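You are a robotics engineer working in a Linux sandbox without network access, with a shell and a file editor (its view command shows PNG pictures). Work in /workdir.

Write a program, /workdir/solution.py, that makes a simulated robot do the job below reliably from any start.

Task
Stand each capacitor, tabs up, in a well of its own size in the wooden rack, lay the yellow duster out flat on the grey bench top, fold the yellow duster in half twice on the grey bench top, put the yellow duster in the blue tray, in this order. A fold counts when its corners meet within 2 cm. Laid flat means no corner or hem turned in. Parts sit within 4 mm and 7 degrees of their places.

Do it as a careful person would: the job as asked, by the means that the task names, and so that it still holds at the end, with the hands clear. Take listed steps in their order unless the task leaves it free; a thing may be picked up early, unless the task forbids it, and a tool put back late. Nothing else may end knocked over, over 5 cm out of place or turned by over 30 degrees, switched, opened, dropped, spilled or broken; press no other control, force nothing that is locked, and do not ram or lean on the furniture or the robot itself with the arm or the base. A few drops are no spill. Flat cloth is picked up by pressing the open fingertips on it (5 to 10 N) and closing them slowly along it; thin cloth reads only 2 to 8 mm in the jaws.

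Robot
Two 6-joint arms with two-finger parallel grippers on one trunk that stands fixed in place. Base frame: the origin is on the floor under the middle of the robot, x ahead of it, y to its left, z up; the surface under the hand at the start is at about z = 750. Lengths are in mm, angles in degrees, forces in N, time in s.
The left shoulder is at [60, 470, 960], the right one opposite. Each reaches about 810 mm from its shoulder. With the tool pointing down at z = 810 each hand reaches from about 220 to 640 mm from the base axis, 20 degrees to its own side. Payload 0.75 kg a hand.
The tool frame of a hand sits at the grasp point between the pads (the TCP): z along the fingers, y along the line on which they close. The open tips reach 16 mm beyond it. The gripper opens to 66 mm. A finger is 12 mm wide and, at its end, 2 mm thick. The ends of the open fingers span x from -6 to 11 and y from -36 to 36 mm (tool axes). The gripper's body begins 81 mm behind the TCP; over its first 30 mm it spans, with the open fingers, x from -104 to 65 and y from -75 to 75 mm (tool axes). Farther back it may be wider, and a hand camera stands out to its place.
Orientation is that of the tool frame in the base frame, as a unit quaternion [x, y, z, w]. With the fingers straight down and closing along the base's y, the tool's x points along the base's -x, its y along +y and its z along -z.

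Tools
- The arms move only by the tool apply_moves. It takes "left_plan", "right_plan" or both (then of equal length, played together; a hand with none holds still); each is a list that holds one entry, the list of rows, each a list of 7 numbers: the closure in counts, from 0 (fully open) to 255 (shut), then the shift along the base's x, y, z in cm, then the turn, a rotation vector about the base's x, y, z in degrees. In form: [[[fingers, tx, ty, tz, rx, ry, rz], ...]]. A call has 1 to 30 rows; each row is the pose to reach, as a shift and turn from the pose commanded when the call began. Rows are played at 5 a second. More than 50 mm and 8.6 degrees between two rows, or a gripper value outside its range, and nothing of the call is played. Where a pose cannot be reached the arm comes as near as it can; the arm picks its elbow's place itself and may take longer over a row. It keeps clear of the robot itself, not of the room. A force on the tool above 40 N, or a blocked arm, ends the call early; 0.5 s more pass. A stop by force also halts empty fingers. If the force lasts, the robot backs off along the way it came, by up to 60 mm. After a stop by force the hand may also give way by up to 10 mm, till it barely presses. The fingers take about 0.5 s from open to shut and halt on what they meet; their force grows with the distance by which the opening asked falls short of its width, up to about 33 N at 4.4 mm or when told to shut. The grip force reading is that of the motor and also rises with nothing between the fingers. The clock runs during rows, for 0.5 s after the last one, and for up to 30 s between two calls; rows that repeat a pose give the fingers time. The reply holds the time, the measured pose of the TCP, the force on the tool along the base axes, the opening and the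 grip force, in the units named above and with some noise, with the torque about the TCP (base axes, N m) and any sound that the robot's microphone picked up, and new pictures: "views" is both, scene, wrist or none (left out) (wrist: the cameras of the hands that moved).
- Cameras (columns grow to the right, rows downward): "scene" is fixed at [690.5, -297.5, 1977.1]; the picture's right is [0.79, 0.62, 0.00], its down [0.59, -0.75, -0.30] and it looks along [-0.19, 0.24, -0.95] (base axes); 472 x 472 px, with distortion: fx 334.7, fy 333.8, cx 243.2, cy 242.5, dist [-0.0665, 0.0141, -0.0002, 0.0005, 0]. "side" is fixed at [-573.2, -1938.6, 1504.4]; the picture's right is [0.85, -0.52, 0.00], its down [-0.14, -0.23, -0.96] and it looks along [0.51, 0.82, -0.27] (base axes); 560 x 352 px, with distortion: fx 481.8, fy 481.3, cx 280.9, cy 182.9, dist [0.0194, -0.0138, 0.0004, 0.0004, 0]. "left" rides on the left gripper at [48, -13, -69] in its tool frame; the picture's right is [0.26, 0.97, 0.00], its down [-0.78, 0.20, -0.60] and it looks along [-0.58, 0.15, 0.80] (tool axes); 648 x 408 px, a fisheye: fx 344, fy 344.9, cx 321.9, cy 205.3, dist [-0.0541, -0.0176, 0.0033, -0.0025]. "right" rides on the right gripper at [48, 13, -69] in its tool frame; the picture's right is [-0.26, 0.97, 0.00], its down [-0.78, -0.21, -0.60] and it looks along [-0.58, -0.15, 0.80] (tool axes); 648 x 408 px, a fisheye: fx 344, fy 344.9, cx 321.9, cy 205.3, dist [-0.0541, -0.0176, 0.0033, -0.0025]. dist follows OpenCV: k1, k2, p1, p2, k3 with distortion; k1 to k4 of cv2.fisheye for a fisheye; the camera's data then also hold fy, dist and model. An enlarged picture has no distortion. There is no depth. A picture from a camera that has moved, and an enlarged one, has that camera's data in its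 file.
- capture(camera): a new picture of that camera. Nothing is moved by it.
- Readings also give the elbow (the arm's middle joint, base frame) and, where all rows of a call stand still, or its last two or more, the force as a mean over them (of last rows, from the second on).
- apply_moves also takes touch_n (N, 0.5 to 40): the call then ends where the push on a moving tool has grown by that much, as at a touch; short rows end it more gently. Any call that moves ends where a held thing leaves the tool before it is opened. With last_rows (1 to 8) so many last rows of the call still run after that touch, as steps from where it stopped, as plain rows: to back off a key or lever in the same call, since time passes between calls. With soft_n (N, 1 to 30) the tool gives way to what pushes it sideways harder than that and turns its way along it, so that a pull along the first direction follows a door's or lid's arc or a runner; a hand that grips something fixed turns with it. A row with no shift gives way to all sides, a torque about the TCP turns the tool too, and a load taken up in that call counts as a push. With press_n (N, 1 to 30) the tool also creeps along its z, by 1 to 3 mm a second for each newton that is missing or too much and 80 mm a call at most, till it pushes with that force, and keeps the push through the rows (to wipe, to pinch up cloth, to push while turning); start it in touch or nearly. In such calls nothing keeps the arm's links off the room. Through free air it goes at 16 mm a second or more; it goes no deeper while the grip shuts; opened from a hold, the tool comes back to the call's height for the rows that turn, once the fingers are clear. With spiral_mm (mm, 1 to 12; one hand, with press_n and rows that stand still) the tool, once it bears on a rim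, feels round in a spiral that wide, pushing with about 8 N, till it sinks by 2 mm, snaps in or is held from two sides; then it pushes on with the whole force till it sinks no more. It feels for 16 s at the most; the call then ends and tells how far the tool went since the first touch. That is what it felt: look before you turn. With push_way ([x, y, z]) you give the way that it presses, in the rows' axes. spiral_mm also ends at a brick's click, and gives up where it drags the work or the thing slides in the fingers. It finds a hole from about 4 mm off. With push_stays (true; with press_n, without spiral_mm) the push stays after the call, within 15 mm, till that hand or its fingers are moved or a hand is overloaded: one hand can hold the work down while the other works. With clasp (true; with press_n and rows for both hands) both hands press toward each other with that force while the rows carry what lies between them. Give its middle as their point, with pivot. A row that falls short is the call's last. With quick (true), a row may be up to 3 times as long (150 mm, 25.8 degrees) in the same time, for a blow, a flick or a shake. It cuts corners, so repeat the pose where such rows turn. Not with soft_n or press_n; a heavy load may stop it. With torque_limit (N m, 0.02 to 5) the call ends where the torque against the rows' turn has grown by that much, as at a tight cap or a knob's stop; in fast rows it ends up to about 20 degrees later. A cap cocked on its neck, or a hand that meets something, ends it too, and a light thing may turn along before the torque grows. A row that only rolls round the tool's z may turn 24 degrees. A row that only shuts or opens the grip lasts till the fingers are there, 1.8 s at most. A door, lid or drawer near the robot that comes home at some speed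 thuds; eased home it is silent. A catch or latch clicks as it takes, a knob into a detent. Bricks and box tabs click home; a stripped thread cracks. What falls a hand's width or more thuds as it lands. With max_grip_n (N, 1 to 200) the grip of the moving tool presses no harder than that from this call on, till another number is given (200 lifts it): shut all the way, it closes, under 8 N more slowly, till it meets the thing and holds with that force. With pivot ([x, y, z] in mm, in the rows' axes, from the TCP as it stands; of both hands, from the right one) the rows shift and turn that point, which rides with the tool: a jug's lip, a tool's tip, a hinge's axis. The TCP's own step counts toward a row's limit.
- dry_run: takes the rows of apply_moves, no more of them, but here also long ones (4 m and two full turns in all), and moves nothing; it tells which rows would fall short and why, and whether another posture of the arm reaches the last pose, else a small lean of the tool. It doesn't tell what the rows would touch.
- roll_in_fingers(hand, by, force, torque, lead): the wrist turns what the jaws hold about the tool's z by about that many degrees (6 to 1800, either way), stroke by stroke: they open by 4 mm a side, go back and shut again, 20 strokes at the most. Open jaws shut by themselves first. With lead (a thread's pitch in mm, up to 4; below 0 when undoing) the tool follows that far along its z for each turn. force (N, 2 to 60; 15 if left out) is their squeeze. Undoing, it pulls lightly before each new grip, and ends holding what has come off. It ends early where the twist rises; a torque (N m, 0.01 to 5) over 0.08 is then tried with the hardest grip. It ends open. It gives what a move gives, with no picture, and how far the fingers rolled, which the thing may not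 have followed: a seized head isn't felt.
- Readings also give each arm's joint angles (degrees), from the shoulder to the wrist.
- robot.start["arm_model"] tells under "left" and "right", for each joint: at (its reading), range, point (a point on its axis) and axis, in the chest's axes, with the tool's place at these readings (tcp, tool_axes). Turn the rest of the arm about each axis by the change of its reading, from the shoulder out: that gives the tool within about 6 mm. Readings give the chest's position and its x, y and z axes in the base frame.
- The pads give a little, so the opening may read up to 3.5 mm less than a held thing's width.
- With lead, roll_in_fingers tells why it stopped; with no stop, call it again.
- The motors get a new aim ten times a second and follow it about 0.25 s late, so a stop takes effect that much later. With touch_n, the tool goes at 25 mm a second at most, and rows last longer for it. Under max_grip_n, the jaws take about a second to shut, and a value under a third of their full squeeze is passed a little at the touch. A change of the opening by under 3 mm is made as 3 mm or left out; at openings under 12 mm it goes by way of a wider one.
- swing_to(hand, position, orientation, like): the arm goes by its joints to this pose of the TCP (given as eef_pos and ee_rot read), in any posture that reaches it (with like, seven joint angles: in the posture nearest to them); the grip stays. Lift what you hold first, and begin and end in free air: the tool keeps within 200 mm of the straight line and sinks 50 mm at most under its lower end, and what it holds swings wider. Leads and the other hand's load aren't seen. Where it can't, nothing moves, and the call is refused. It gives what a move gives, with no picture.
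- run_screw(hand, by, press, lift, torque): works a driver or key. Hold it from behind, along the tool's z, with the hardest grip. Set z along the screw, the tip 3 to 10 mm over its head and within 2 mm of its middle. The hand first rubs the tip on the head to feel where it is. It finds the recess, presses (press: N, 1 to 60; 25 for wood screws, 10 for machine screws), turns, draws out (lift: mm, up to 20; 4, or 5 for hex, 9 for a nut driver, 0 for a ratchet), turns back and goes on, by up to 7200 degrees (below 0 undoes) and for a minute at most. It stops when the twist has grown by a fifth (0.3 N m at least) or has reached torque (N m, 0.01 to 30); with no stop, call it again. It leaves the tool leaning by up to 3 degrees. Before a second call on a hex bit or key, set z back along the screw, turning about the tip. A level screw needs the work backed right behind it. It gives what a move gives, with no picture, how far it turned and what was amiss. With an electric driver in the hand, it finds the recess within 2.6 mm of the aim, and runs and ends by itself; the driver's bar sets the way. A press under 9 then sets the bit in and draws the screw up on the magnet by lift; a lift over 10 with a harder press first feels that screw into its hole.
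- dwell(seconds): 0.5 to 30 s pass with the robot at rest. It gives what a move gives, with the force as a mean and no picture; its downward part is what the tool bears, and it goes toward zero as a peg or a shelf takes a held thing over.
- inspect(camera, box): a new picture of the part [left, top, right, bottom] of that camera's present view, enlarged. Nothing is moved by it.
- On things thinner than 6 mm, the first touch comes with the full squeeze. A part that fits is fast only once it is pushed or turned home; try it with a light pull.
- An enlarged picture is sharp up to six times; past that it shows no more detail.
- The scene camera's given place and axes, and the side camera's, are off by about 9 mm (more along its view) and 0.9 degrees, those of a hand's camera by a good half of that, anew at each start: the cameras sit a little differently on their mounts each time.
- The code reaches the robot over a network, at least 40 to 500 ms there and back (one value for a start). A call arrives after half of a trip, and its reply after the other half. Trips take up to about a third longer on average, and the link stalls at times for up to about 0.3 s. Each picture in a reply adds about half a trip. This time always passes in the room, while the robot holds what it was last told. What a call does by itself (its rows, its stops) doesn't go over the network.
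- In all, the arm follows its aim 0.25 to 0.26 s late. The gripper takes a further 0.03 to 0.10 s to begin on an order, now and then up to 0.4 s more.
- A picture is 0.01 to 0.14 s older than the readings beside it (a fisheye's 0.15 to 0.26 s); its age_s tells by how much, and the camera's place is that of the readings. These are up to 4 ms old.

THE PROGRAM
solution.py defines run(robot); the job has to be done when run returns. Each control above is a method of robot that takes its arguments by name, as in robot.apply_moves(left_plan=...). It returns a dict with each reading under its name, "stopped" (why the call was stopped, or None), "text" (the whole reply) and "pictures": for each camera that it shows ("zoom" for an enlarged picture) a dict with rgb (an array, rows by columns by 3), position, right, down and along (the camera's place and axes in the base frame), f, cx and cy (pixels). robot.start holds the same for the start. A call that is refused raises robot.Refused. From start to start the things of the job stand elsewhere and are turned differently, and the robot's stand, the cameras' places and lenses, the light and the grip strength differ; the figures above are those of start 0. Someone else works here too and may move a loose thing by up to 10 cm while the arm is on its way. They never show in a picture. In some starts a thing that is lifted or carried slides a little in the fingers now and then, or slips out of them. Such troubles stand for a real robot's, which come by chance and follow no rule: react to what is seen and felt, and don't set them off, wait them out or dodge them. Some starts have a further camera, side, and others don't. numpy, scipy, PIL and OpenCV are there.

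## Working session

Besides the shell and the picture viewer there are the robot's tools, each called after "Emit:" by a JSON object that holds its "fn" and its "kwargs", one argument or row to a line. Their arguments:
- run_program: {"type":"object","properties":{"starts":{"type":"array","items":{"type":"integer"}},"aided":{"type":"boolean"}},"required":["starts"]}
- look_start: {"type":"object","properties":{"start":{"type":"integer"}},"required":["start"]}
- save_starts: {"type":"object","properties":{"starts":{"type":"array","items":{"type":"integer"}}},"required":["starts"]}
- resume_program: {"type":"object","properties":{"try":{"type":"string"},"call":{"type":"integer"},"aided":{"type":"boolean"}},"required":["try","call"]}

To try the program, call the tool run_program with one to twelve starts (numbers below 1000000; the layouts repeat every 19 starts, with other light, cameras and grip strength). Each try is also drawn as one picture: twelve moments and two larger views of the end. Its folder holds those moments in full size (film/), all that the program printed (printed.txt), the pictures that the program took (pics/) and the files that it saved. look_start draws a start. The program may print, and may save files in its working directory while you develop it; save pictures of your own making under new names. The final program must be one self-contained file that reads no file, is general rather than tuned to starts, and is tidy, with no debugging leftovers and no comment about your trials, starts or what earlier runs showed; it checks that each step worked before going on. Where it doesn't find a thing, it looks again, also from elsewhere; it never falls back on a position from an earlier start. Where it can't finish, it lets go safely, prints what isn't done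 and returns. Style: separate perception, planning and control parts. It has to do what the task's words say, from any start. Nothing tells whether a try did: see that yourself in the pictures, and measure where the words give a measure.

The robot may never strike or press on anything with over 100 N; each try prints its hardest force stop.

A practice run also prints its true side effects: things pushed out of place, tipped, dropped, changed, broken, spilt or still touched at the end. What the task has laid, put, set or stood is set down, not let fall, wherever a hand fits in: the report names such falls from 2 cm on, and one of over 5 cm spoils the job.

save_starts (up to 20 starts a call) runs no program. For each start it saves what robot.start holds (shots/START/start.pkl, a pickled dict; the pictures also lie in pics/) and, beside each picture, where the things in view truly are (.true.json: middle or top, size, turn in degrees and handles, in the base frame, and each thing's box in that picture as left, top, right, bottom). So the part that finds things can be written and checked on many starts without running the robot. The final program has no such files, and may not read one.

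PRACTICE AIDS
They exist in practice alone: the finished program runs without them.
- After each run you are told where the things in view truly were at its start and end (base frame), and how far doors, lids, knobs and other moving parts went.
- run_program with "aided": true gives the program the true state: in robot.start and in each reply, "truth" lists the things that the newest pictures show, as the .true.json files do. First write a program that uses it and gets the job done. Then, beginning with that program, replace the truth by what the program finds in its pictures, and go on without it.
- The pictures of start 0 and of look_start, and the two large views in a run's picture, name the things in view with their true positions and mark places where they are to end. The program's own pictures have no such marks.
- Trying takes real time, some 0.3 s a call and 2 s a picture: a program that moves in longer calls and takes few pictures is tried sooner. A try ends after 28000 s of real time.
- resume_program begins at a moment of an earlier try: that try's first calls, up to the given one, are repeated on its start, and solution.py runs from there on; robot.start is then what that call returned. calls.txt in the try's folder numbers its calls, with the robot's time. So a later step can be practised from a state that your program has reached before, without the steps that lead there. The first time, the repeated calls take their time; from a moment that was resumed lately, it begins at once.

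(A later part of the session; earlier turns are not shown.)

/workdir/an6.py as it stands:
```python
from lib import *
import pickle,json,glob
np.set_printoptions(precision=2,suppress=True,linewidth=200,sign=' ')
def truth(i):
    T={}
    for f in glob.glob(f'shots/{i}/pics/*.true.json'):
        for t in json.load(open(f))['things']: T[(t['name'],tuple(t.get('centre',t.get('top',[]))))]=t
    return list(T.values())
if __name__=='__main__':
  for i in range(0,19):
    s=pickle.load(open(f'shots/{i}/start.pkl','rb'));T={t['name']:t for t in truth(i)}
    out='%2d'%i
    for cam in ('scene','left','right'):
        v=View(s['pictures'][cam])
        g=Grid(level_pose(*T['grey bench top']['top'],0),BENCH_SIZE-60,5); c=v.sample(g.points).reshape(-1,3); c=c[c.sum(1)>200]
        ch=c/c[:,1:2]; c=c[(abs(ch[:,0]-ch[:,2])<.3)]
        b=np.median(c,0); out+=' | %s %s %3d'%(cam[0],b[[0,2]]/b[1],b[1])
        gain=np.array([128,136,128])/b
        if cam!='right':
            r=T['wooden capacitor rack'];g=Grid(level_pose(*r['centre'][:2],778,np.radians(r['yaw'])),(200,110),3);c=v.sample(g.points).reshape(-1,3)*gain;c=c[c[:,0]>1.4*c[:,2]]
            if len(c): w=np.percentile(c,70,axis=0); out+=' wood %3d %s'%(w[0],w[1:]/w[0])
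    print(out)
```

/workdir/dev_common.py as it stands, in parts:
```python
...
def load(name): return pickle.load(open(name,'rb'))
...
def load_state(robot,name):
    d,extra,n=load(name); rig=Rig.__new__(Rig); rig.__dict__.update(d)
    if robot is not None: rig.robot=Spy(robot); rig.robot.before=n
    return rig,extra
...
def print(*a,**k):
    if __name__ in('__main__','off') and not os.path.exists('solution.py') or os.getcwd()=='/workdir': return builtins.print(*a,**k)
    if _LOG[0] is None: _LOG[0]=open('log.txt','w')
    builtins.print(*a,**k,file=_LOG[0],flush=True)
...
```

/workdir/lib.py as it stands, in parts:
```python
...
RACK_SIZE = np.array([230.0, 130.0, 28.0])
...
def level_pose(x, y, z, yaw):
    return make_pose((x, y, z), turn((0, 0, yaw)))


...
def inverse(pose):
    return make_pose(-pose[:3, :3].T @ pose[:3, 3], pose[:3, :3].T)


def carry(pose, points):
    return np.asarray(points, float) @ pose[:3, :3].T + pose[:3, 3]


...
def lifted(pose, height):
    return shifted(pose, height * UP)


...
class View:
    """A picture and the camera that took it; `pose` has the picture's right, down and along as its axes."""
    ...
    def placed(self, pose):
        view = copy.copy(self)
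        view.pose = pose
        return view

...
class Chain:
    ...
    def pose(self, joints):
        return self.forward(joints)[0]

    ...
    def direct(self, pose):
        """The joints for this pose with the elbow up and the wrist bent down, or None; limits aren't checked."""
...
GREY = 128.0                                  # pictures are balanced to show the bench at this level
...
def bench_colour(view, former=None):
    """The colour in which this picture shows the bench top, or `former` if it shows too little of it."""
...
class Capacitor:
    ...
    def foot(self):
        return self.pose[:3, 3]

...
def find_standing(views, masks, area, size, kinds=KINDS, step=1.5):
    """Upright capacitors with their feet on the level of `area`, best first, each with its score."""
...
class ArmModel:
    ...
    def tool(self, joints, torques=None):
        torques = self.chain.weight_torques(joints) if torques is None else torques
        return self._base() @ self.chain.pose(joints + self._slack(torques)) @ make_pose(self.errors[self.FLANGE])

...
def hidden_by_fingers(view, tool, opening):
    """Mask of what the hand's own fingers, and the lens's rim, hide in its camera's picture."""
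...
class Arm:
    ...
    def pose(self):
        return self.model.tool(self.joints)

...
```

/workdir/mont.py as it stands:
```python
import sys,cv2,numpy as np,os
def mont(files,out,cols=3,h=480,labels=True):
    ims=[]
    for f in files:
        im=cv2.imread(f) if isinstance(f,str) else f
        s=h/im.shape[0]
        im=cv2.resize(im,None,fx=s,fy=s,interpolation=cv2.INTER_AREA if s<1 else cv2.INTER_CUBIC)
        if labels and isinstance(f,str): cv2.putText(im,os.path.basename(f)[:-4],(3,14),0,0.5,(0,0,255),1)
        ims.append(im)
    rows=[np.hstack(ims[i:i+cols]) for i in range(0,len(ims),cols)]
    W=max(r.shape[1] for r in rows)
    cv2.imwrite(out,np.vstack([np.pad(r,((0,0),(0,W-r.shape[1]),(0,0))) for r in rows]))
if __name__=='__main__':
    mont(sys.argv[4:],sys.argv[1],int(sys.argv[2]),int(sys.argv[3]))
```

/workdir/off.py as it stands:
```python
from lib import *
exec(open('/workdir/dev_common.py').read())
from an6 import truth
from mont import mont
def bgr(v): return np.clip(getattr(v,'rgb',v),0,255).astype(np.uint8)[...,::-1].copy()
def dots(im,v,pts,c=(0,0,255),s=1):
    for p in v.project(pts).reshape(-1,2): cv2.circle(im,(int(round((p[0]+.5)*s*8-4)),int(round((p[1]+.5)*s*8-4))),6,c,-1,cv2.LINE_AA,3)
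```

Emit:
{"fn": "run_program", "kwargs": {
  "starts": [0,4,7,9,13,16],
  "aided": true
}}

```text
start 0: the program ran to its end; ended at 541 s after 271 calls; force stops 0; side effects: none; picture: runs/012_start0/film.png
truly, at the start (base frame, mm): wooden capacitor rack middle [533.0, 343.0, 764.0], turned -85.0 degrees; blue capacitor middle [297.0, 382.0, 782.0], turned -116.0 degrees; blue capacitor middle [471.0, 536.0, 782.0], turned -70.0 degrees; white capacitor middle [423.0, 314.0, 785.0], turned -107.0 degrees; white capacitor middle [318.0, 495.0, 785.0], turned -59.0 degrees; silver capacitor middle [326.0, 596.0, 789.0], turned -101.0 degrees; silver capacitor middle [404.0, 402.0, 789.0], turned -102.0 degrees; black capacitor middle [403.0, 473.0, 793.0], turned -70.0 degrees; black capacitor middle [328.0, 293.0, 793.0], turned -62.0 degrees; yellow duster middle [431.0, 66.0, 768.0], its own corners [[517.0, 90.0, 751.0], [569.0, 37.0, 763.0], [298.0, 75.0, 752.0], [399.0, 164.0, 751.0]], 26% lying open; grey bench top top [600.0, 115.0, 750.0], turned 90.0 degrees; duster tray top [450.0, -250.0, 754.0], turned -90.0 degrees; blue tray middle [450.0, -250.0, 765.0], turned -90.0 degrees
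truly, at the end (base frame, mm): wooden capacitor rack middle [533.0, 343.0, 764.0], turned -85.0 degrees; blue capacitor middle [504.0, 428.0, 790.0], turned -116.0 degrees; blue capacitor middle [561.0, 433.0, 790.0], turned -72.0 degrees; white capacitor middle [567.0, 380.0, 793.0], turned -97.0 degrees; white capacitor middle [509.0, 374.0, 793.0], turned -69.0 degrees; silver capacitor middle [326.0, 596.0, 789.0], turned -101.0 degrees; silver capacitor middle [354.0, 344.0, 767.0], turned 173.0 degrees; black capacitor middle [577.0, 261.0, 801.0], turned -80.0 degrees; black capacitor middle [520.0, 255.0, 801.0], turned -52.0 degrees; yellow duster middle [431.0, 66.0, 768.0], its own corners [[517.0, 90.0, 751.0], [569.0, 37.0, 763.0], [298.0, 75.0, 752.0], [399.0, 164.0, 751.0]], 26% lying open; grey bench top top [600.0, 115.0, 750.0], turned 90.0 degrees; duster tray top [450.0, -250.0, 754.0], turned -90.0 degrees; blue tray middle [450.0, -250.0, 765.0], turned -90.0 degrees; wire brush middle [380.0, -750.0, 770.0], turned 160.0 degrees; steel motor plate middle [120.0, -750.0, 753.0], turned 90.0 degrees

start 4: the program ran to its end; ended at 607 s after 336 calls; force stops 0; side effects: none; picture: runs/012_start4/film.png
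truly, at the start (base frame, mm): wooden capacitor rack middle [592.0, 443.0, 764.0], turned -109.0 degrees; blue capacitor middle [464.0, 357.0, 782.0], turned -85.0 degrees; blue capacitor middle [425.0, 556.0, 782.0], turned -105.0 degrees; white capacitor middle [538.0, 246.0, 785.0], turned -58.0 degrees; white capacitor middle [292.0, 479.0, 785.0], turned -106.0 degrees; silver capacitor middle [343.0, 559.0, 789.0], turned -96.0 degrees; silver capacitor middle [393.0, 395.0, 789.0], turned -127.0 degrees; black capacitor middle [407.0, 467.0, 793.0], turned -75.0 degrees; black capacitor middle [298.0, 262.0, 793.0], turned -104.0 degrees; yellow duster middle [431.0, 66.0, 768.0], its own corners [[517.0, 90.0, 751.0], [569.0, 37.0, 763.0], [298.0, 75.0, 752.0], [399.0, 164.0, 751.0]], 26% lying open; grey bench top top [600.0, 115.0, 750.0], turned 90.0 degrees; duster tray top [450.0, -250.0, 754.0], turned -90.0 degrees; blue tray middle [450.0, -250.0, 765.0], turned -90.0 degrees
truly, at the end (base frame, mm): wooden capacitor rack middle [592.0, 443.0, 764.0], turned -109.0 degrees; blue capacitor middle [655.0, 514.0, 790.0], turned -74.0 degrees; blue capacitor middle [599.0, 533.0, 790.0], turned -15.0 degrees; white capacitor middle [637.0, 463.0, 793.0], turned 123.0 degrees; white capacitor middle [582.0, 482.0, 793.0], turned -116.0 degrees; silver capacitor middle [564.0, 428.0, 797.0], turned -8.0 degrees; silver capacitor middle [618.0, 408.0, 797.0], turned -137.0 degrees; black capacitor middle [597.0, 349.0, 801.0], turned -85.0 degrees; black capacitor middle [542.0, 369.0, 801.0], turned -115.0 degrees; yellow duster middle [431.0, 66.0, 768.0], its own corners [[517.0, 90.0, 751.0], [569.0, 37.0, 763.0], [298.0, 75.0, 752.0], [399.0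, 164.0, 751.0]], 26% lying open; grey bench top top [600.0, 115.0, 750.0], turned 90.0 degrees; duster tray top [450.0, -250.0, 754.0], turned -90.0 degrees; blue tray middle [450.0, -250.0, 765.0], turned -90.0 degrees; wire brush middle [380.0, -750.0, 770.0], turned 160.0 degrees; steel motor plate middle [120.0, -750.0, 753.0], turned 90.0 degrees

start 7: the program ran to its end; ended at 667 s after 419 calls; force stops 0; side effects: none; picture: runs/012_start7/film.png
truly, at the start (base frame, mm): wooden capacitor rack middle [582.0, 376.0, 764.0], turned -111.0 degrees; blue capacitor middle [306.0, 401.0, 782.0], turned -99.0 degrees; blue capacitor middle [294.0, 497.0, 782.0], turned -117.0 degrees; white capacitor middle [402.0, 238.0, 785.0], turned -59.0 degrees; white capacitor middle [445.0, 418.0, 785.0], turned -103.0 degrees; silver capacitor middle [353.0, 526.0, 789.0], turned -109.0 degrees; silver capacitor middle [323.0, 346.0, 789.0], turned -93.0 degrees; black capacitor middle [516.0, 554.0, 793.0], turned -112.0 degrees; black capacitor middle [335.0, 220.0, 793.0], turned -116.0 degrees; yellow duster middle [431.0, 66.0, 768.0], its own corners [[517.0, 90.0, 751.0], [569.0, 37.0, 763.0], [298.0, 75.0, 752.0], [399.0, 164.0, 751.0]], 26% lying open; grey bench top top [600.0, 115.0, 750.0], turned 90.0 degrees; duster tray top [450.0, -250.0, 754.0], turned -90.0 degrees; blue tray middle [450.0, -250.0, 765.0], turned -90.0 degrees
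truly, at the end (base frame, mm): wooden capacitor rack middle [581.0, 376.0, 764.0], turned -111.0 degrees; blue capacitor middle [646.0, 445.0, 790.0], turned -35.0 degrees; blue capacitor middle [299.0, 438.0, 782.0], turned -112.0 degrees; white capacitor middle [573.0, 415.0, 793.0], turned -42.0 degrees; white capacitor middle [627.0, 394.0, 793.0], turned -104.0 degrees; silver capacitor middle [551.0, 361.0, 797.0], turned -129.0 degrees; silver capacitor middle [607.0, 341.0, 797.0], turned -103.0 degrees; black capacitor middle [584.0, 283.0, 801.0], turned -142.0 degrees; black capacitor middle [530.0, 303.0, 801.0], turned -106.0 degrees; yellow duster middle [431.0, 66.0, 768.0], its own corners [[517.0, 90.0, 751.0], [569.0, 37.0, 763.0], [298.0, 75.0, 752.0], [399.0, 164.0, 751.0]], 26% lying open; grey bench top top [600.0, 115.0, 750.0], turned 90.0 degrees; duster tray top [450.0, -250.0, 754.0], turned -90.0 degrees; blue tray middle [450.0, -250.0, 765.0], turned -90.0 degrees; wire brush middle [380.0, -750.0, 770.0], turned 160.0 degrees; steel motor plate middle [120.0, -750.0, 753.0], turned 90.0 degrees

start 9: the program ran to its end; ended at 746 s after 409 calls; force stops 0; side effects: none; picture: runs/012_start9/film.png
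truly, at the start (base frame, mm): wooden capacitor rack middle [608.0, 343.0, 764.0], turned -65.0 degrees; blue capacitor middle [380.0, 504.0, 782.0], turned -91.0 degrees; blue capacitor middle [510.0, 601.0, 782.0], turned -123.0 degrees; white capacitor middle [409.0, 277.0, 785.0], turned -59.0 degrees; white capacitor middle [295.0, 475.0, 785.0], turned -70.0 degrees; silver capacitor middle [388.0, 450.0, 789.0], turned -79.0 degrees; silver capacitor middle [344.0, 348.0, 789.0], turned -87.0 degrees; black capacitor middle [474.0, 540.0, 793.0], turned -70.0 degrees; black capacitor middle [325.0, 279.0, 793.0], turned -55.0 degrees; yellow duster middle [431.0, 66.0, 768.0], its own corners [[517.0, 90.0, 751.0], [569.0, 37.0, 763.0], [298.0, 75.0, 752.0], [399.0, 164.0, 751.0]], 26% lying open; grey bench top top [600.0, 115.0, 750.0], turned 90.0 degrees; duster tray top [450.0, -250.0, 754.0], turned -90.0 degrees; blue tray middle [450.0, -250.0, 765.0], turned -90.0 degrees
truly, at the end (base frame, mm): wooden capacitor rack middle [607.0, 344.0, 764.0], turned -65.0 degrees; blue capacitor middle [602.0, 440.0, 790.0], turned -81.0 degrees; blue capacitor middle [510.0, 601.0, 782.0], turned -123.0 degrees; white capacitor middle [626.0, 390.0, 793.0], turned -48.0 degrees; white capacitor middle [573.0, 366.0, 793.0], turned -83.0 degrees; silver capacitor middle [650.0, 338.0, 797.0], turned -88.0 degrees; silver capacitor middle [596.0, 314.0, 797.0], turned -94.0 degrees; black capacitor middle [676.0, 282.0, 801.0], turned -81.0 degrees; black capacitor middle [624.0, 256.0, 801.0], turned -62.0 degrees; yellow duster middle [431.0, 66.0, 768.0], its own corners [[517.0, 90.0, 751.0], [569.0, 37.0, 763.0], [298.0, 75.0, 752.0], [399.0, 164.0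, 751.0]], 26% lying open; grey bench top top [600.0, 115.0, 750.0], turned 90.0 degrees; duster tray top [450.0, -250.0, 754.0], turned -90.0 degrees; blue tray middle [450.0, -250.0, 765.0], turned -90.0 degrees; wire brush middle [380.0, -750.0, 770.0], turned 160.0 degrees; steel motor plate middle [120.0, -750.0, 753.0], turned 90.0 degrees

start 13: the program ran to its end; ended at 435 s after 267 calls; force stops 0; side effects: none; picture: runs/012_start13/film.png
truly, at the start (base frame, mm): wooden capacitor rack middle [621.0, 366.0, 764.0], turned -72.0 degrees; blue capacitor middle [427.0, 353.0, 782.0], turned -123.0 degrees; blue capacitor middle [353.0, 551.0, 782.0], turned -109.0 degrees; white capacitor middle [352.0, 221.0, 785.0], turned -55.0 degrees; white capacitor middle [349.0, 462.0, 785.0], turned -62.0 degrees; silver capacitor middle [417.0, 456.0, 789.0], turned -81.0 degrees; silver capacitor middle [478.0, 445.0, 789.0], turned -80.0 degrees; black capacitor middle [476.0, 505.0, 793.0], turned -93.0 degrees; black capacitor middle [310.0, 282.0, 793.0], turned -96.0 degrees; yellow duster middle [431.0, 66.0, 768.0], its own corners [[517.0, 90.0, 751.0], [569.0, 37.0, 763.0], [298.0, 75.0, 752.0], [399.0, 164.0, 751.0]], 26% lying open; grey bench top top [600.0, 115.0, 750.0], turned 90.0 degrees; duster tray top [450.0, -250.0, 754.0], turned -90.0 degrees; blue tray middle [450.0, -250.0, 765.0], turned -90.0 degrees
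truly, at the end (base frame, mm): wooden capacitor rack middle [622.0, 366.0, 764.0], turned -72.0 degrees; blue capacitor middle [630.0, 461.0, 790.0], turned -113.0 degrees; blue capacitor middle [575.0, 443.0, 790.0], turned -139.0 degrees; white capacitor middle [592.0, 392.0, 793.0], turned -25.0 degrees; white capacitor middle [647.0, 409.0, 793.0], turned -52.0 degrees; silver capacitor middle [608.0, 337.0, 797.0], turned -89.0 degrees; silver capacitor middle [664.0, 354.0, 797.0], turned -111.0 degrees; black capacitor middle [682.0, 296.0, 801.0], turned -73.0 degrees; black capacitor middle [627.0, 278.0, 801.0], turned -117.0 degrees; yellow duster middle [431.0, 66.0, 768.0], its own corners [[517.0, 90.0, 751.0], [569.0, 37.0, 763.0], [298.0, 75.0, 752.0], [399.0, 164.0, 751.0]], 26% lying open; grey bench top top [600.0, 115.0, 750.0], turned 90.0 degrees; duster tray top [450.0, -250.0, 754.0], turned -90.0 degrees; blue tray middle [450.0, -250.0, 765.0], turned -90.0 degrees; wire brush middle [380.0, -750.0, 770.0], turned 160.0 degrees; steel motor plate middle [120.0, -750.0, 753.0], turned 90.0 degrees

start 16: the program ran to its end; ended at 572 s after 386 calls; force stops 0; side effects: none; picture: runs/012_start16/film.png
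truly, at the start (base frame, mm): wooden capacitor rack middle [515.0, 363.0, 764.0], turned -81.0 degrees; blue capacitor middle [275.0, 370.0, 782.0], turned -64.0 degrees; blue capacitor middle [292.0, 529.0, 782.0], turned -69.0 degrees; white capacitor middle [370.0, 330.0, 785.0], turned -91.0 degrees; white capacitor middle [283.0, 451.0, 785.0], turned -115.0 degrees; silver capacitor middle [406.0, 594.0, 789.0], turned -74.0 degrees; silver capacitor middle [395.0, 415.0, 789.0], turned -105.0 degrees; black capacitor middle [366.0, 488.0, 793.0], turned -109.0 degrees; black capacitor middle [300.0, 235.0, 793.0], turned -125.0 degrees; yellow duster middle [381.0, 66.0, 768.0], its own corners [[467.0, 90.0, 751.0], [519.0, 37.0, 763.0], [248.0, 75.0, 752.0], [349.0, 164.0, 751.0]], 26% lying open; grey bench top top [550.0, 115.0, 750.0], turned 90.0 degrees; duster tray top [400.0, -250.0, 754.0], turned -90.0 degrees; blue tray middle [400.0, -250.0, 765.0], turned -90.0 degrees
truly, at the end (base frame, mm): wooden capacitor rack middle [515.0, 363.0, 764.0], turned -81.0 degrees; blue capacitor middle [275.0, 370.0, 782.0], turned -64.0 degrees; blue capacitor middle [344.0, 452.0, 782.0], turned 127.0 degrees; white capacitor middle [546.0, 402.0, 793.0], turned -80.0 degrees; white capacitor middle [283.0, 451.0, 785.0], turned -115.0 degrees; silver capacitor middle [498.0, 336.0, 797.0], turned 115.0 degrees; silver capacitor middle [555.0, 344.0, 797.0], turned -115.0 degrees; black capacitor middle [564.0, 284.0, 801.0], turned -119.0 degrees; black capacitor middle [507.0, 274.0, 801.0], turned -136.0 degrees; yellow duster middle [381.0, 66.0, 768.0], its own corners [[467.0, 90.0, 751.0], [519.0, 37.0, 763.0], [248.0, 75.0, 752.0], [349.0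, 164.0, 751.0]], 26% lying open; grey bench top top [550.0, 115.0, 750.0], turned 90.0 degrees; duster tray top [400.0, -250.0, 754.0], turned -90.0 degrees; blue tray middle [400.0, -250.0, 765.0], turned -90.0 degrees; wire brush middle [330.0, -750.0, 770.0], turned 160.0 degrees
```

```bash
cd /workdir; for s in 0 9; do echo "== $s"; cat runs/012_start$s/log.txt | cut -c1-190 | grep -v "sight_st.*-> \[" | sed 's/ t [0-9.]* / /; s/  */ /g' | head -62; done
```

```text
== 0
 rack_from_above call 6 
 photograph_rack call 18 (4, 4)
 calibrate call 18 (array([ 534.29, 344.29]), array([ 1, 1, 1, 1, 1]), [1.4])
 photograph_rack call 31 (6, 6)
 calibrate call 31 (array([ 533.77, 343.35]), array([ 1, 1, 1, 1, 1, 1, 1, 1, 1, 1, 1]), [1.4])
 photograph_rack call 53 (7, 7)
 calibrate call 53 (array([ 535.78, 347.74]), array([ 1, 1, 1, 1, 1, 1, 1, 1, 1, 1, 1, 1, 1, 1, 1, 1, 1, 1]), [2.0, 1.8])
 rack_from_above call 56 
STATE surveyed call 57 real 104
 list_capacitors call 57 [('white', 318, 498, None), ('black', 329, 296, None), ('blue', 299, 384, None), ('black', 404, 475, None), ('silver', 326, 598, None), ('white', 425, 318, N
 next_transfer call 57 ('white', 2.0, 0.0, -10.0)
 carry_capacitor call 65 white slide [ 0. 0. 0.] (np.True_, True) rack [ 535.55 347.98] -84.9 op 28.4
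 stand_in_well call 71 
 next_transfer call 71 ('silver', 4.0, 0.0, -10.0)
 carry_capacitor TROUBLE stopped in row 9 (left hand): the held thing left the tool; the commanded pose is now the measured one call 78 t 147.1
 stand_in_well TROUBLE stopped in row 9 (left hand): the held thing left the tool; the commanded pose is now the measured one call 78 t 147.1
Looking again: stopped in row 9 (left hand): the held thing left the tool; the commanded pose is now the measured one.
 list_capacitors call 93 [('white', 568, 383, 2), ('white', 318, 498, None), ('black', 404, 475, None), ('blue', 299, 384, None), ('blue', 472, 541, None), ('silver', 328, 600, None
 scout call 93 
 next_transfer call 93 ('black', 6.0, 0.0, 0.0)
 carry_capacitor call 101 black slide [ 0. 0. 0.] (np.True_, True) rack [ 536.32 348.12] -85.0 op 38.3
 stand_in_well call 109 
 next_transfer call 109 ('blue', 0.0, 0.0, 0.0)
 carry_capacitor call 118 blue slide [ 0. 0. 0.] (np.True_, True) rack [ 535.94 348.06] -85.0 op 23.1
 stand_in_well call 124 
 next_transfer call 124 ('black', 7.0, 0.0, -20.0)
 carry_capacitor call 133 black slide [ 0. 0. 0.] (np.True_, True) rack [ 535.49 347.97] -84.7 op 38.0
 stand_in_well call 139 
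 next_transfer call 139 ('blue', 1.0, 0.0, 0.0)
 carry_capacitor call 146 blue slide [ 0. 0. 0.] (np.True_, True) rack [ 535.81 347.8 ] -84.5 op 22.8
 stand_in_well call 154 
 next_transfer call 154 ('white', 3.0, 0.0, 0.0)
 carry_capacitor call 163 white slide [ 0. 0. 0.] (np.True_, True) rack [ 535.59 347.54] -84.5 op 28.7
 stand_in_well call 170 
 next_transfer call 170 ('silver', 4.0, 0.0, -50.0)
 sight_standing call 172 silver [ 365. 559. 750.] -> None
Looking again: the silver capacitor is not where it was.
 list_capacitors call 186 [('blue', 562, 437, 0), ('blue', 505, 431, 1), ('white', 568, 383, 2), ('white', 510, 378, 3), ('black', 579, 264, 6), ('black', 521, 258, 7), ('silver', 3
 scout call 186 
 next_transfer call 186 None
 list_capacitors call 198 [('blue', 563, 437, 0), ('blue', 505, 431, 1), ('white', 568, 383, 2), ('white', 510, 378, 3), ('black', 579, 264, 6), ('black', 522, 258, 7), ('silver', 3
 scout call 198 
 next_transfer call 198 ('silver', 4.0, 20.0, 0.0)
 sight_standing call 200 silver [ 671. 476.5 750. ] -> None
Looking again: the silver capacitor is not where it was.
 list_capacitors call 214 [('blue', 563, 437, 0), ('blue', 505, 431, 1), ('white', 568, 383, 2), ('white', 510, 378, 3), ('black', 580, 264, 6), ('black', 522, 258, 7), ('silver', 3
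 scout call 214 
 next_transfer call 214 None
 list_capacitors call 226 [('blue', 563, 437, 0), ('blue', 505, 431, 1), ('white', 568, 383, 2), ('white', 510, 378, 3), ('black', 579, 264, 6), ('black', 522, 258, 7), ('silver', 3
 scout call 226 
 next_transfer call 226 ('silver', 4.0, 0.0, -90.0)
 sight_standing call 228 silver [ 309.5 560.5 750. ] -> None
Looking again: the silver capacitor is not where it was.
 list_capacitors call 242 [('blue', 563, 437, 0), ('blue', 505, 431, 1), ('white', 568, 383, 2), ('white', 510, 378, 3), ('black', 580, 264, 6), ('black', 522, 258, 7), ('silver', 3
 scout call 242 
 next_transfer call 242 None
 list_capacitors call 254 [('blue', 562, 437, 0), ('blue', 505, 431, 1), ('white', 567, 383, 2), ('white', 510, 378, 3), ('black', 579, 264, 6), ('black', 521, 258, 7), ('silver', 3
 scout call 254 
 next_transfer call 254 ('silver', 4.0, 28.0, 90.0)
 sight_standing call 256 silver [ 363.5 565. 750. ] -> None
Looking again: the silver capacitor is not where it was.
 list_capacitors call 270 [('blue', 563, 437, 0), ('blue', 505, 431, 1), ('white', 568, 383, 2), ('white', 510, 377, 3), ('black', 580, 264, 6), ('black', 522, 258, 7), ('silver', 3
== 9
 rack_from_above call 6 
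 photograph_rack call 18 (4, 4)
 calibrate call 18 (array([ 608.61, 347.23]), array([ 1, 1, 1, 1, 1]), [1.7])
 photograph_rack call 31 (6, 6)
 calibrate call 31 (array([ 607.53, 348.36]), array([ 1, 1, 1, 1, 1, 1, 1, 1, 1, 1, 1]), [1.7])
 photograph_rack call 53 (7, 7)
 calibrate call 53 (array([ 606.97, 345.14]), array([ 1, 1, 1, 1, 1, 1, 1, 1, 1, 1, 1, 1, 1, 1, 1, 1, 1, 1]), [1.7, 0.8])
 rack_from_above call 56 
STATE surveyed call 57 real 91
 list_capacitors call 57 [('silver', 388, 451, None), ('silver', 342, 349, None), ('white', 408, 277, None), ('black', 473, 541, None), ('black', 324, 280, None), ('blue', 380, 506, 
 next_transfer call 57 ('white', 2.0, 0.0, -10.0)
 carry_capacitor call 64 white slide [ 0. 0. 0.] (np.True_, True) rack [ 606.73 345.03] -64.9 op 28.0
 stand_in_well call 72 
 next_transfer call 72 ('black', 6.0, 20.0, 0.0)
 carry_capacitor call 79 black slide [ 0. 0. 0.] (np.True_, True) rack [ 607.49 345.51] -64.9 op 38.1
 carry_capacitor call 87 black slide [ 0. 0. 0.] (np.True_, True) rack [ 606.02 345.8 ] -65.0 op 38.1
 stand_in_well call 94 
 next_transfer call 94 ('silver', 4.0, 10.0, 0.0)
 carry_capacitor call 102 silver slide [ 0. 0. 0.] (np.True_, True) rack [ 605.71 346.01] -65.1 op 33.2
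 stand_in_well call 110 
 next_transfer call 110 ('silver', 5.0, 0.0, -10.0)
 carry_capacitor call 117 silver slide [ 0. 0. 0.] (np.True_, True) rack [ 605.85 345.67] -65.2 op 33.2
 stand_in_well call 125 
 next_transfer call 125 ('blue', 0.0, 0.0, 0.0)
 carry_capacitor call 132 blue slide [ 0. 0. 0.] (np.True_, True) rack [ 605.56 345.43] -65.2 op 23.4
 stand_in_well call 138 
 next_transfer call 138 ('black', 7.0, 10.0, -20.0)
 carry_capacitor call 146 black slide [ 0. 0. 0.] (np.True_, False) rack [ 605.56 345.43] -65.2 op 38.8
 carry_capacitor call 148 black slide [ 0. 0. 0.] (np.True_, True) rack [ 604.84 345.22] -65.3 op 38.8
 rack_from_above TROUBLE the scene camera does not show the rack call 150 t 251.4
 stand_in_well TROUBLE the scene camera does not show the rack call 150 t 251.4
 carry_capacitor call 152 black slide [ 0. 0. 0.] (np.True_, True) rack [ 606.05 345.15] -65.0 op 38.8
Looking again: the scene camera does not show the rack.
 list_capacitors call 170 [('blue', 601, 438, 0), ('white', 624, 389, 2), ('silver', 648, 337, 4), ('black', 674, 280, 6), ('white', 294, 475, None), ('blue', 509, 604, None), ('bla
 scout call 170 
 next_transfer call 170 ('black', 7.0, 10.0, 0.0)
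 carry_capacitor call 177 black slide [ 0. 0. 0.] (np.True_, False) rack [ 605.85 343.81] -65.1 op 38.5
 carry_capacitor call 179 black slide [ 0. 0. 0.] (np.True_, False) rack [ 605.85 343.81] -65.1 op 38.5
 rack_from_above TROUBLE the scene camera does not show the rack call 181 t 303.7
 stand_in_well TROUBLE the scene camera does not show the rack call 181 t 303.7
 carry_capacitor call 183 black slide [ 0. 0. 0.] (np.True_, True) rack [ 605.9 345.21] -64.9 op 38.5
Looking again: the scene camera does not show the rack.
 list_capacitors call 201 [('blue', 600, 439, 0), ('white', 623, 390, 2), ('silver', 647, 338, 4), ('white', 293, 475, None), ('blue', 509, 604, None), ('black', 336, 418, None)]
 scout call 201 
 next_transfer call 201 ('white', 3.0, 0.0, 0.0)
 carry_capacitor call 209 white slide [ 0. -1.1 0. ] (np.True_, True) rack [ 605.73 345.54] -65.2 op 28.0
 stand_in_well call 217 
 next_transfer call 217 ('black', 6.0, 20.0, 30.0)
 carry_capacitor call 224 black slide [ 0. 0. 0.] (np.True_, False) rack [ 605.73 345.54] -65.2 op 38.1
 carry_capacitor call 226 black slide [ 0. 0. 0.] (np.True_, False) rack [ 605.73 345.54] -65.2 op 38.1
 rack_from_above call 228 
 carry_capacitor call 230 black slide [ 0. 0. 0.] (np.True_, False) rack [ 605.75 345.73] -65.2 op 38.1
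 carry_capacitor call 238 black slide [ 0. 0. 0.] (np.True_, False) rack [ 605.75 345.73] -65.2 op 38.1
 carry_capacitor call 240 black slide [ 0. 0. 0.] (np.True_, False) rack [ 605.75 345.73] -65.2 op 38.1
 rack_from_above call 242 
 carry_capacitor call 244 black slide [ 0. 0. 0.] (np.True_, False) rack [ 605.63 346.1 ] -65.1 op 38.1
 carry_capacitor call 252 black slide [ 0. 0. 0.] (np.True_, False) rack [ 605.63 346.1 ] -65.1 op 38.1
 carry_capacitor call 254 black slide [ 0. 0. 0.] (np.True_, False) rack [ 605.63 346.1 ] -65.1 op 38.1
 rack_from_above call 256 
 carry_capacitor call 258 black slide [ 0. 0. 0.] (np.True_, False) rack [ 605.64 346.14] -65.1 op 38.1
 carry_capacitor call 266 black slide [ 0. 0. 0.] (np.True_, False) rack [ 605.64 346.14] -65.1 op 38.1
 carry_capacitor call 268 black slide [ 0. 0. 0.] (np.True_, False) rack [ 605.64 346.14] -65.1 op 38.1
```

```bash
cd /workdir && for s in 4 7 13 16; do echo "== $s"; cat runs/012_start$s/log.txt | grep -E "TROUBLE|Looking|None$|GAVE|False|STATE" | grep -v "stand_in_well TR" | cut -c1-130 | sed 's/ t [0-9.]* / /; s/  */ /g; s/np.True_/T/' | head -16; done; ls runs/012_start0/pics/*left.png | sed -n 17,24p; ls runs/012_start0/film | head -3; sed -n 72,82p runs/012_start0/calls.txt
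```

```text
== 4
STATE surveyed call 57 real 98
 carry_capacitor call 105 blue slide [ 0.33 -2.19 -1. ] (np.False_, True) rack [ 595.76 440.02] -109.4 op 23.0
 carry_capacitor call 138 white slide [ 0. 0. 0.] (T, False) rack [ 595.61 440.45] -109.5 op 28.1
 rack_from_above TROUBLE the scene camera does not show the rack call 142 t 241.3
 carry_capacitor call 144 white slide [ 0. 0. 0.] (T, False) rack [ 596.74 440.28] -109.0 op 28.1
Looking again: the scene camera does not show the rack.
 next_transfer call 239 None
 next_transfer call 251 None
 sight_standing call 265 silver [ 686. 292. 750.] -> None
Looking again: the silver capacitor is not where it was.
 next_transfer call 279 None
 sight_standing call 293 silver [ 701. 568. 750.] -> None
Looking again: the silver capacitor is not where it was.
 sight_standing call 309 silver [ 683. 566.5 750. ] -> None
Looking again: the silver capacitor is not where it was.
 next_transfer call 323 None
== 7
STATE surveyed call 57 real 89
 carry_capacitor call 65 white slide [ 0. 0. 0.] (T, False) rack [ 585.15 376.74] -111.6 op 27.9
 carry_capacitor call 160 blue slide [-0.48 -1.3 0. ] (T, False) rack [ 583.4 377.11] -111.0 op 23.0
 rack_from_above TROUBLE the scene camera does not show the rack call 164 t 249.5
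 carry_capacitor call 166 blue slide [-0.68 -2.46 0. ] (T, False) rack [ 584.3 376.66] -111.0 op 23.0
Looking again: the scene camera does not show the rack.
 carry_capacitor call 193 blue slide [ 0.05 -4.18 1. ] (np.False_, False) rack [ 583.04 375.36] -111.0 op 23.0
 carry_capacitor call 195 blue slide [ 0.05 -4.18 1. ] (T, False) rack [ 583.04 375.36] -111.0 op 23.0
 rack_from_above TROUBLE the scene camera does not show the rack call 197 t 309.0
 carry_capacitor call 199 blue slide [ 0.05 -4.18 1. ] (T, False) rack [ 584.3 376.66] -111.0 op 23.0
Looking again: the scene camera does not show the rack.
 carry_capacitor call 239 blue slide [ 0. 0. 0.] (T, False) rack [ 584.78 376.99] -110.8 op 22.9
 rack_from_above TROUBLE the scene camera does not show the rack call 243 t 389.3
 carry_capacitor call 245 blue slide [-1.1 -1.2 0. ] (T, False) rack [ 584.28 376.6 ] -111.0 op 22.8
Looking again: the scene camera does not show the rack.
 carry_capacitor call 270 blue slide [ 0. 0. 0.] (T, False) rack [ 583.06 375.36] -110.9 op 22.9
== 13
STATE surveyed call 54 real 83
 carry_capacitor call 111 silver slide [-2.52 0.31 2. ] (np.False_, True) rack [ 624.4 363.72] -72.6 op 33.2
 carry_capacitor call 182 black slide [ 0. 0. 0.] (T, False) rack [ 623.89 363.16] -72.5 op 38.6
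 carry_capacitor call 188 black slide [ 0. 0. 0.] (T, False) rack [ 623.95 363.33] -72.6 op 38.6
 next_transfer call 218 None
 next_transfer call 230 None
 next_transfer call 242 None
 next_transfer call 254 None
STATE racked call 267 real 515
== 16
STATE surveyed call 57 real 86
 carry_capacitor call 129 silver slide [ 0. 0. 0.] (T, False) rack [ 513.12 372.14] -80.4 op 33.0
 rack_from_above TROUBLE the scene camera does not show the rack call 133 t 195.6
Looking again: the scene camera does not show the rack.
 carry_capacitor call 175 blue slide [ 0. 0. 0.] (T, False) rack [ 513.31 371.7 ] -80.4 op 23.2
 carry_capacitor call 177 blue slide [ 0. 0. 0.] (T, False) rack [ 513.31 371.7 ] -80.4 op 23.2
 rack_from_above TROUBLE the scene camera does not show the rack call 179 t 269.9
Looking again: the scene camera does not show the rack.
 carry_capacitor call 206 blue slide [ 1.51 -3.79 -1. ] (np.False_, False) rack [ 512.77 370.42] -80.3 op 23.0
 rack_from_above TROUBLE the scene camera does not show the rack call 210 t 314.4
Looking again: the scene camera does not show the rack.
 carry_capacitor call 237 blue slide [ 0. 0. 0.] (T, False) rack [ 512.69 369.87] -80.3 op 23.4
 rack_from_above TROUBLE the scene camera does not show the rack call 241 t 359.7
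Looking again: the scene camera does not show the rack.
 carry_capacitor call 268 blue slide [ 3.34 -2.58 -2. ] (np.False_, False) rack [ 511.85 370. ] -80.3 op 23.4
 rack_from_above TROUBLE the scene camera does not show the rack call 272 t 404.1
runs/012_start0/pics/103_left.png
runs/012_start0/pics/105_left.png
runs/012_start0/pics/107_left.png
runs/012_start0/pics/110_left.png
runs/012_start0/pics/112_left.png
runs/012_start0/pics/114_left.png
runs/012_start0/pics/117_left.png
runs/012_start0/pics/121_left.png
00_0s.png
01_18s.png
02_48s.png
72 136.2 s apply_moves
73 136.7 s capture
74 139.2 s apply_moves
75 141.0 s apply_moves
76 143.0 s apply_moves
77 143.5 s capture
78 147.1 s apply_moves
79 148.3 s swing_to
80 149.8 s apply_moves
81 151.4 s apply_moves
82 155.1 s apply_moves
```

```bash
cd /workdir && cat >> off.py <<'E'
import json,glob,sys
def pic(f):
    d=json.load(open(f[:-4]+'.json')); d['rgb']=cv2.imread(f)[...,::-1]; return d
class Run:
    def __init__(s,run,state='racked',frm=None):
        s.dir='runs/'+run; s.rig,s.E=load_state(None,f'runs/{frm or run}/{state}.pkl'); s.room=s.E['room']
        s.files=sorted(glob.glob(s.dir+'/pics/*.png'),key=lambda f:int(f.split('/')[-1].split('_')[0]))
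        s.calls=[l.split() for l in open(s.dir+'/calls.txt')]
        pc=[int(c[0]) for c in s.calls if c[-1] in('capture','inspect')]
        fs=[f for f in s.files if int(f.split('/')[-1].split('_')[0])>0]
        s.bycall=dict(zip(pc[-len(fs):],fs))
    def view(s,f,opening=66):
        if isinstance(f,int): f=s.bycall[f]
        v=View(pic(f)); nm=f.split('_')[-1][:-4]; rig=s.rig
        if nm=='side': return v
        if np.linalg.norm(v.position-rig.scene_given[:3,3])<5:
            v.rgb*=GREY/bench_colour(v,rig.scene_colour); v=v.placed(rig.scene_pose@inverse(rig.scene_given)@v.pose); v.hidden=np.zeros(v.rgb.shape[:2],bool); v.side='scene'; return v
        arm=getattr(rig,nm); v.rgb*=GREY/bench_colour(v,arm.bench_colour)
        q=arm.model.chain.direct(v.pose@inverse(arm.model.mount)); tool=arm.model.tool(q); v=v.placed(tool@arm.model.seat); v.tool=tool; v.hidden=hidden_by_fingers(v,tool,opening); v.side=nm
        return v
    def views(s,last,n): return [s.view(c) for c in sorted(c for c in s.bycall if c<=last)[-n:]]
E
cat > an23.py <<'E'
from off import *
R=Run('012_start0'); vs=R.views(198,6)
ims=[bgr(v) for v in vs]
mont(ims,'v/a.png',3,408)
room=R.room
f=find_standing(vs,[v.hidden for v in vs],level_pose(500,322,750,0),(500,660))
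print([(round(float(s),2),c.kind.name,c.foot[:2]) for s,c in f])
R=Run('012_start13'); vs=R.views(230,6)
f=find_standing(vs,[v.hidden for v in vs],lifted(R.room.rack,-20),RACK_SIZE+30)
print([(round(float(s),2),c.kind.name,carry(inverse(R.room.rack),c.foot)[:2]) for s,c in f])
z=[Run(r).view(c) for r,c in (('012_start9',150),('012_start7',164),('012_start16',133),('012_start4',142))]
mont([bgr(v) for v in vs[3:]]+[bgr(v) for v in z],'v/b.png',4,330)
E
python3 an23.py
```

```text
[(0.52, 'silver', array([ 572.,  385.])), (0.51, 'silver', array([ 327.5,  599.5])), (0.4, 'black', array([ 587.,  268.])), (0.35, 'white', array([ 513.5,  377.5])), (0.35, 'white', array([ 704. ,  479.5])), (0.33, 'white', array([ 714.5,  442. ])), (0.32, 'black', array([ 528.5,  262. ])), (0.31, 'blue', array([ 512.,  436.])), (0.29, 'white', array([ 726.5,  221.5])), (0.27, 'blue', array([ 572.,  439.])), (0.25, 'white', array([ 717.5,  293.5])), (0.25, 'blue', array([ 729.5,  256. ])), (0.22, 'white', array([ 668. ,  533.5])), (0.22, 'silver', array([ 671. ,  476.5])), (0.21, 'white', array([ 720.5,  376. ])), (0.21, 'silver', array([ 306.5,  568. ]))]
[(0.62, 'white', array([-34.5,  36. ])), (0.47, 'white', array([-34.5, -21. ])), (0.39, 'blue', array([-88.5,  37.5])), (0.36, 'blue', array([-88.5, -21. ])), (0.35, 'black', array([ 85.5, -21. ])), (0.33, 'black', array([ 85.5,  37.5])), (0.29, 'silver', array([ 22.5,  36. ])), (0.28, 'black', array([ 24., -27.])), (0.24, 'black', array([ 130.5,   58.5]))]
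```

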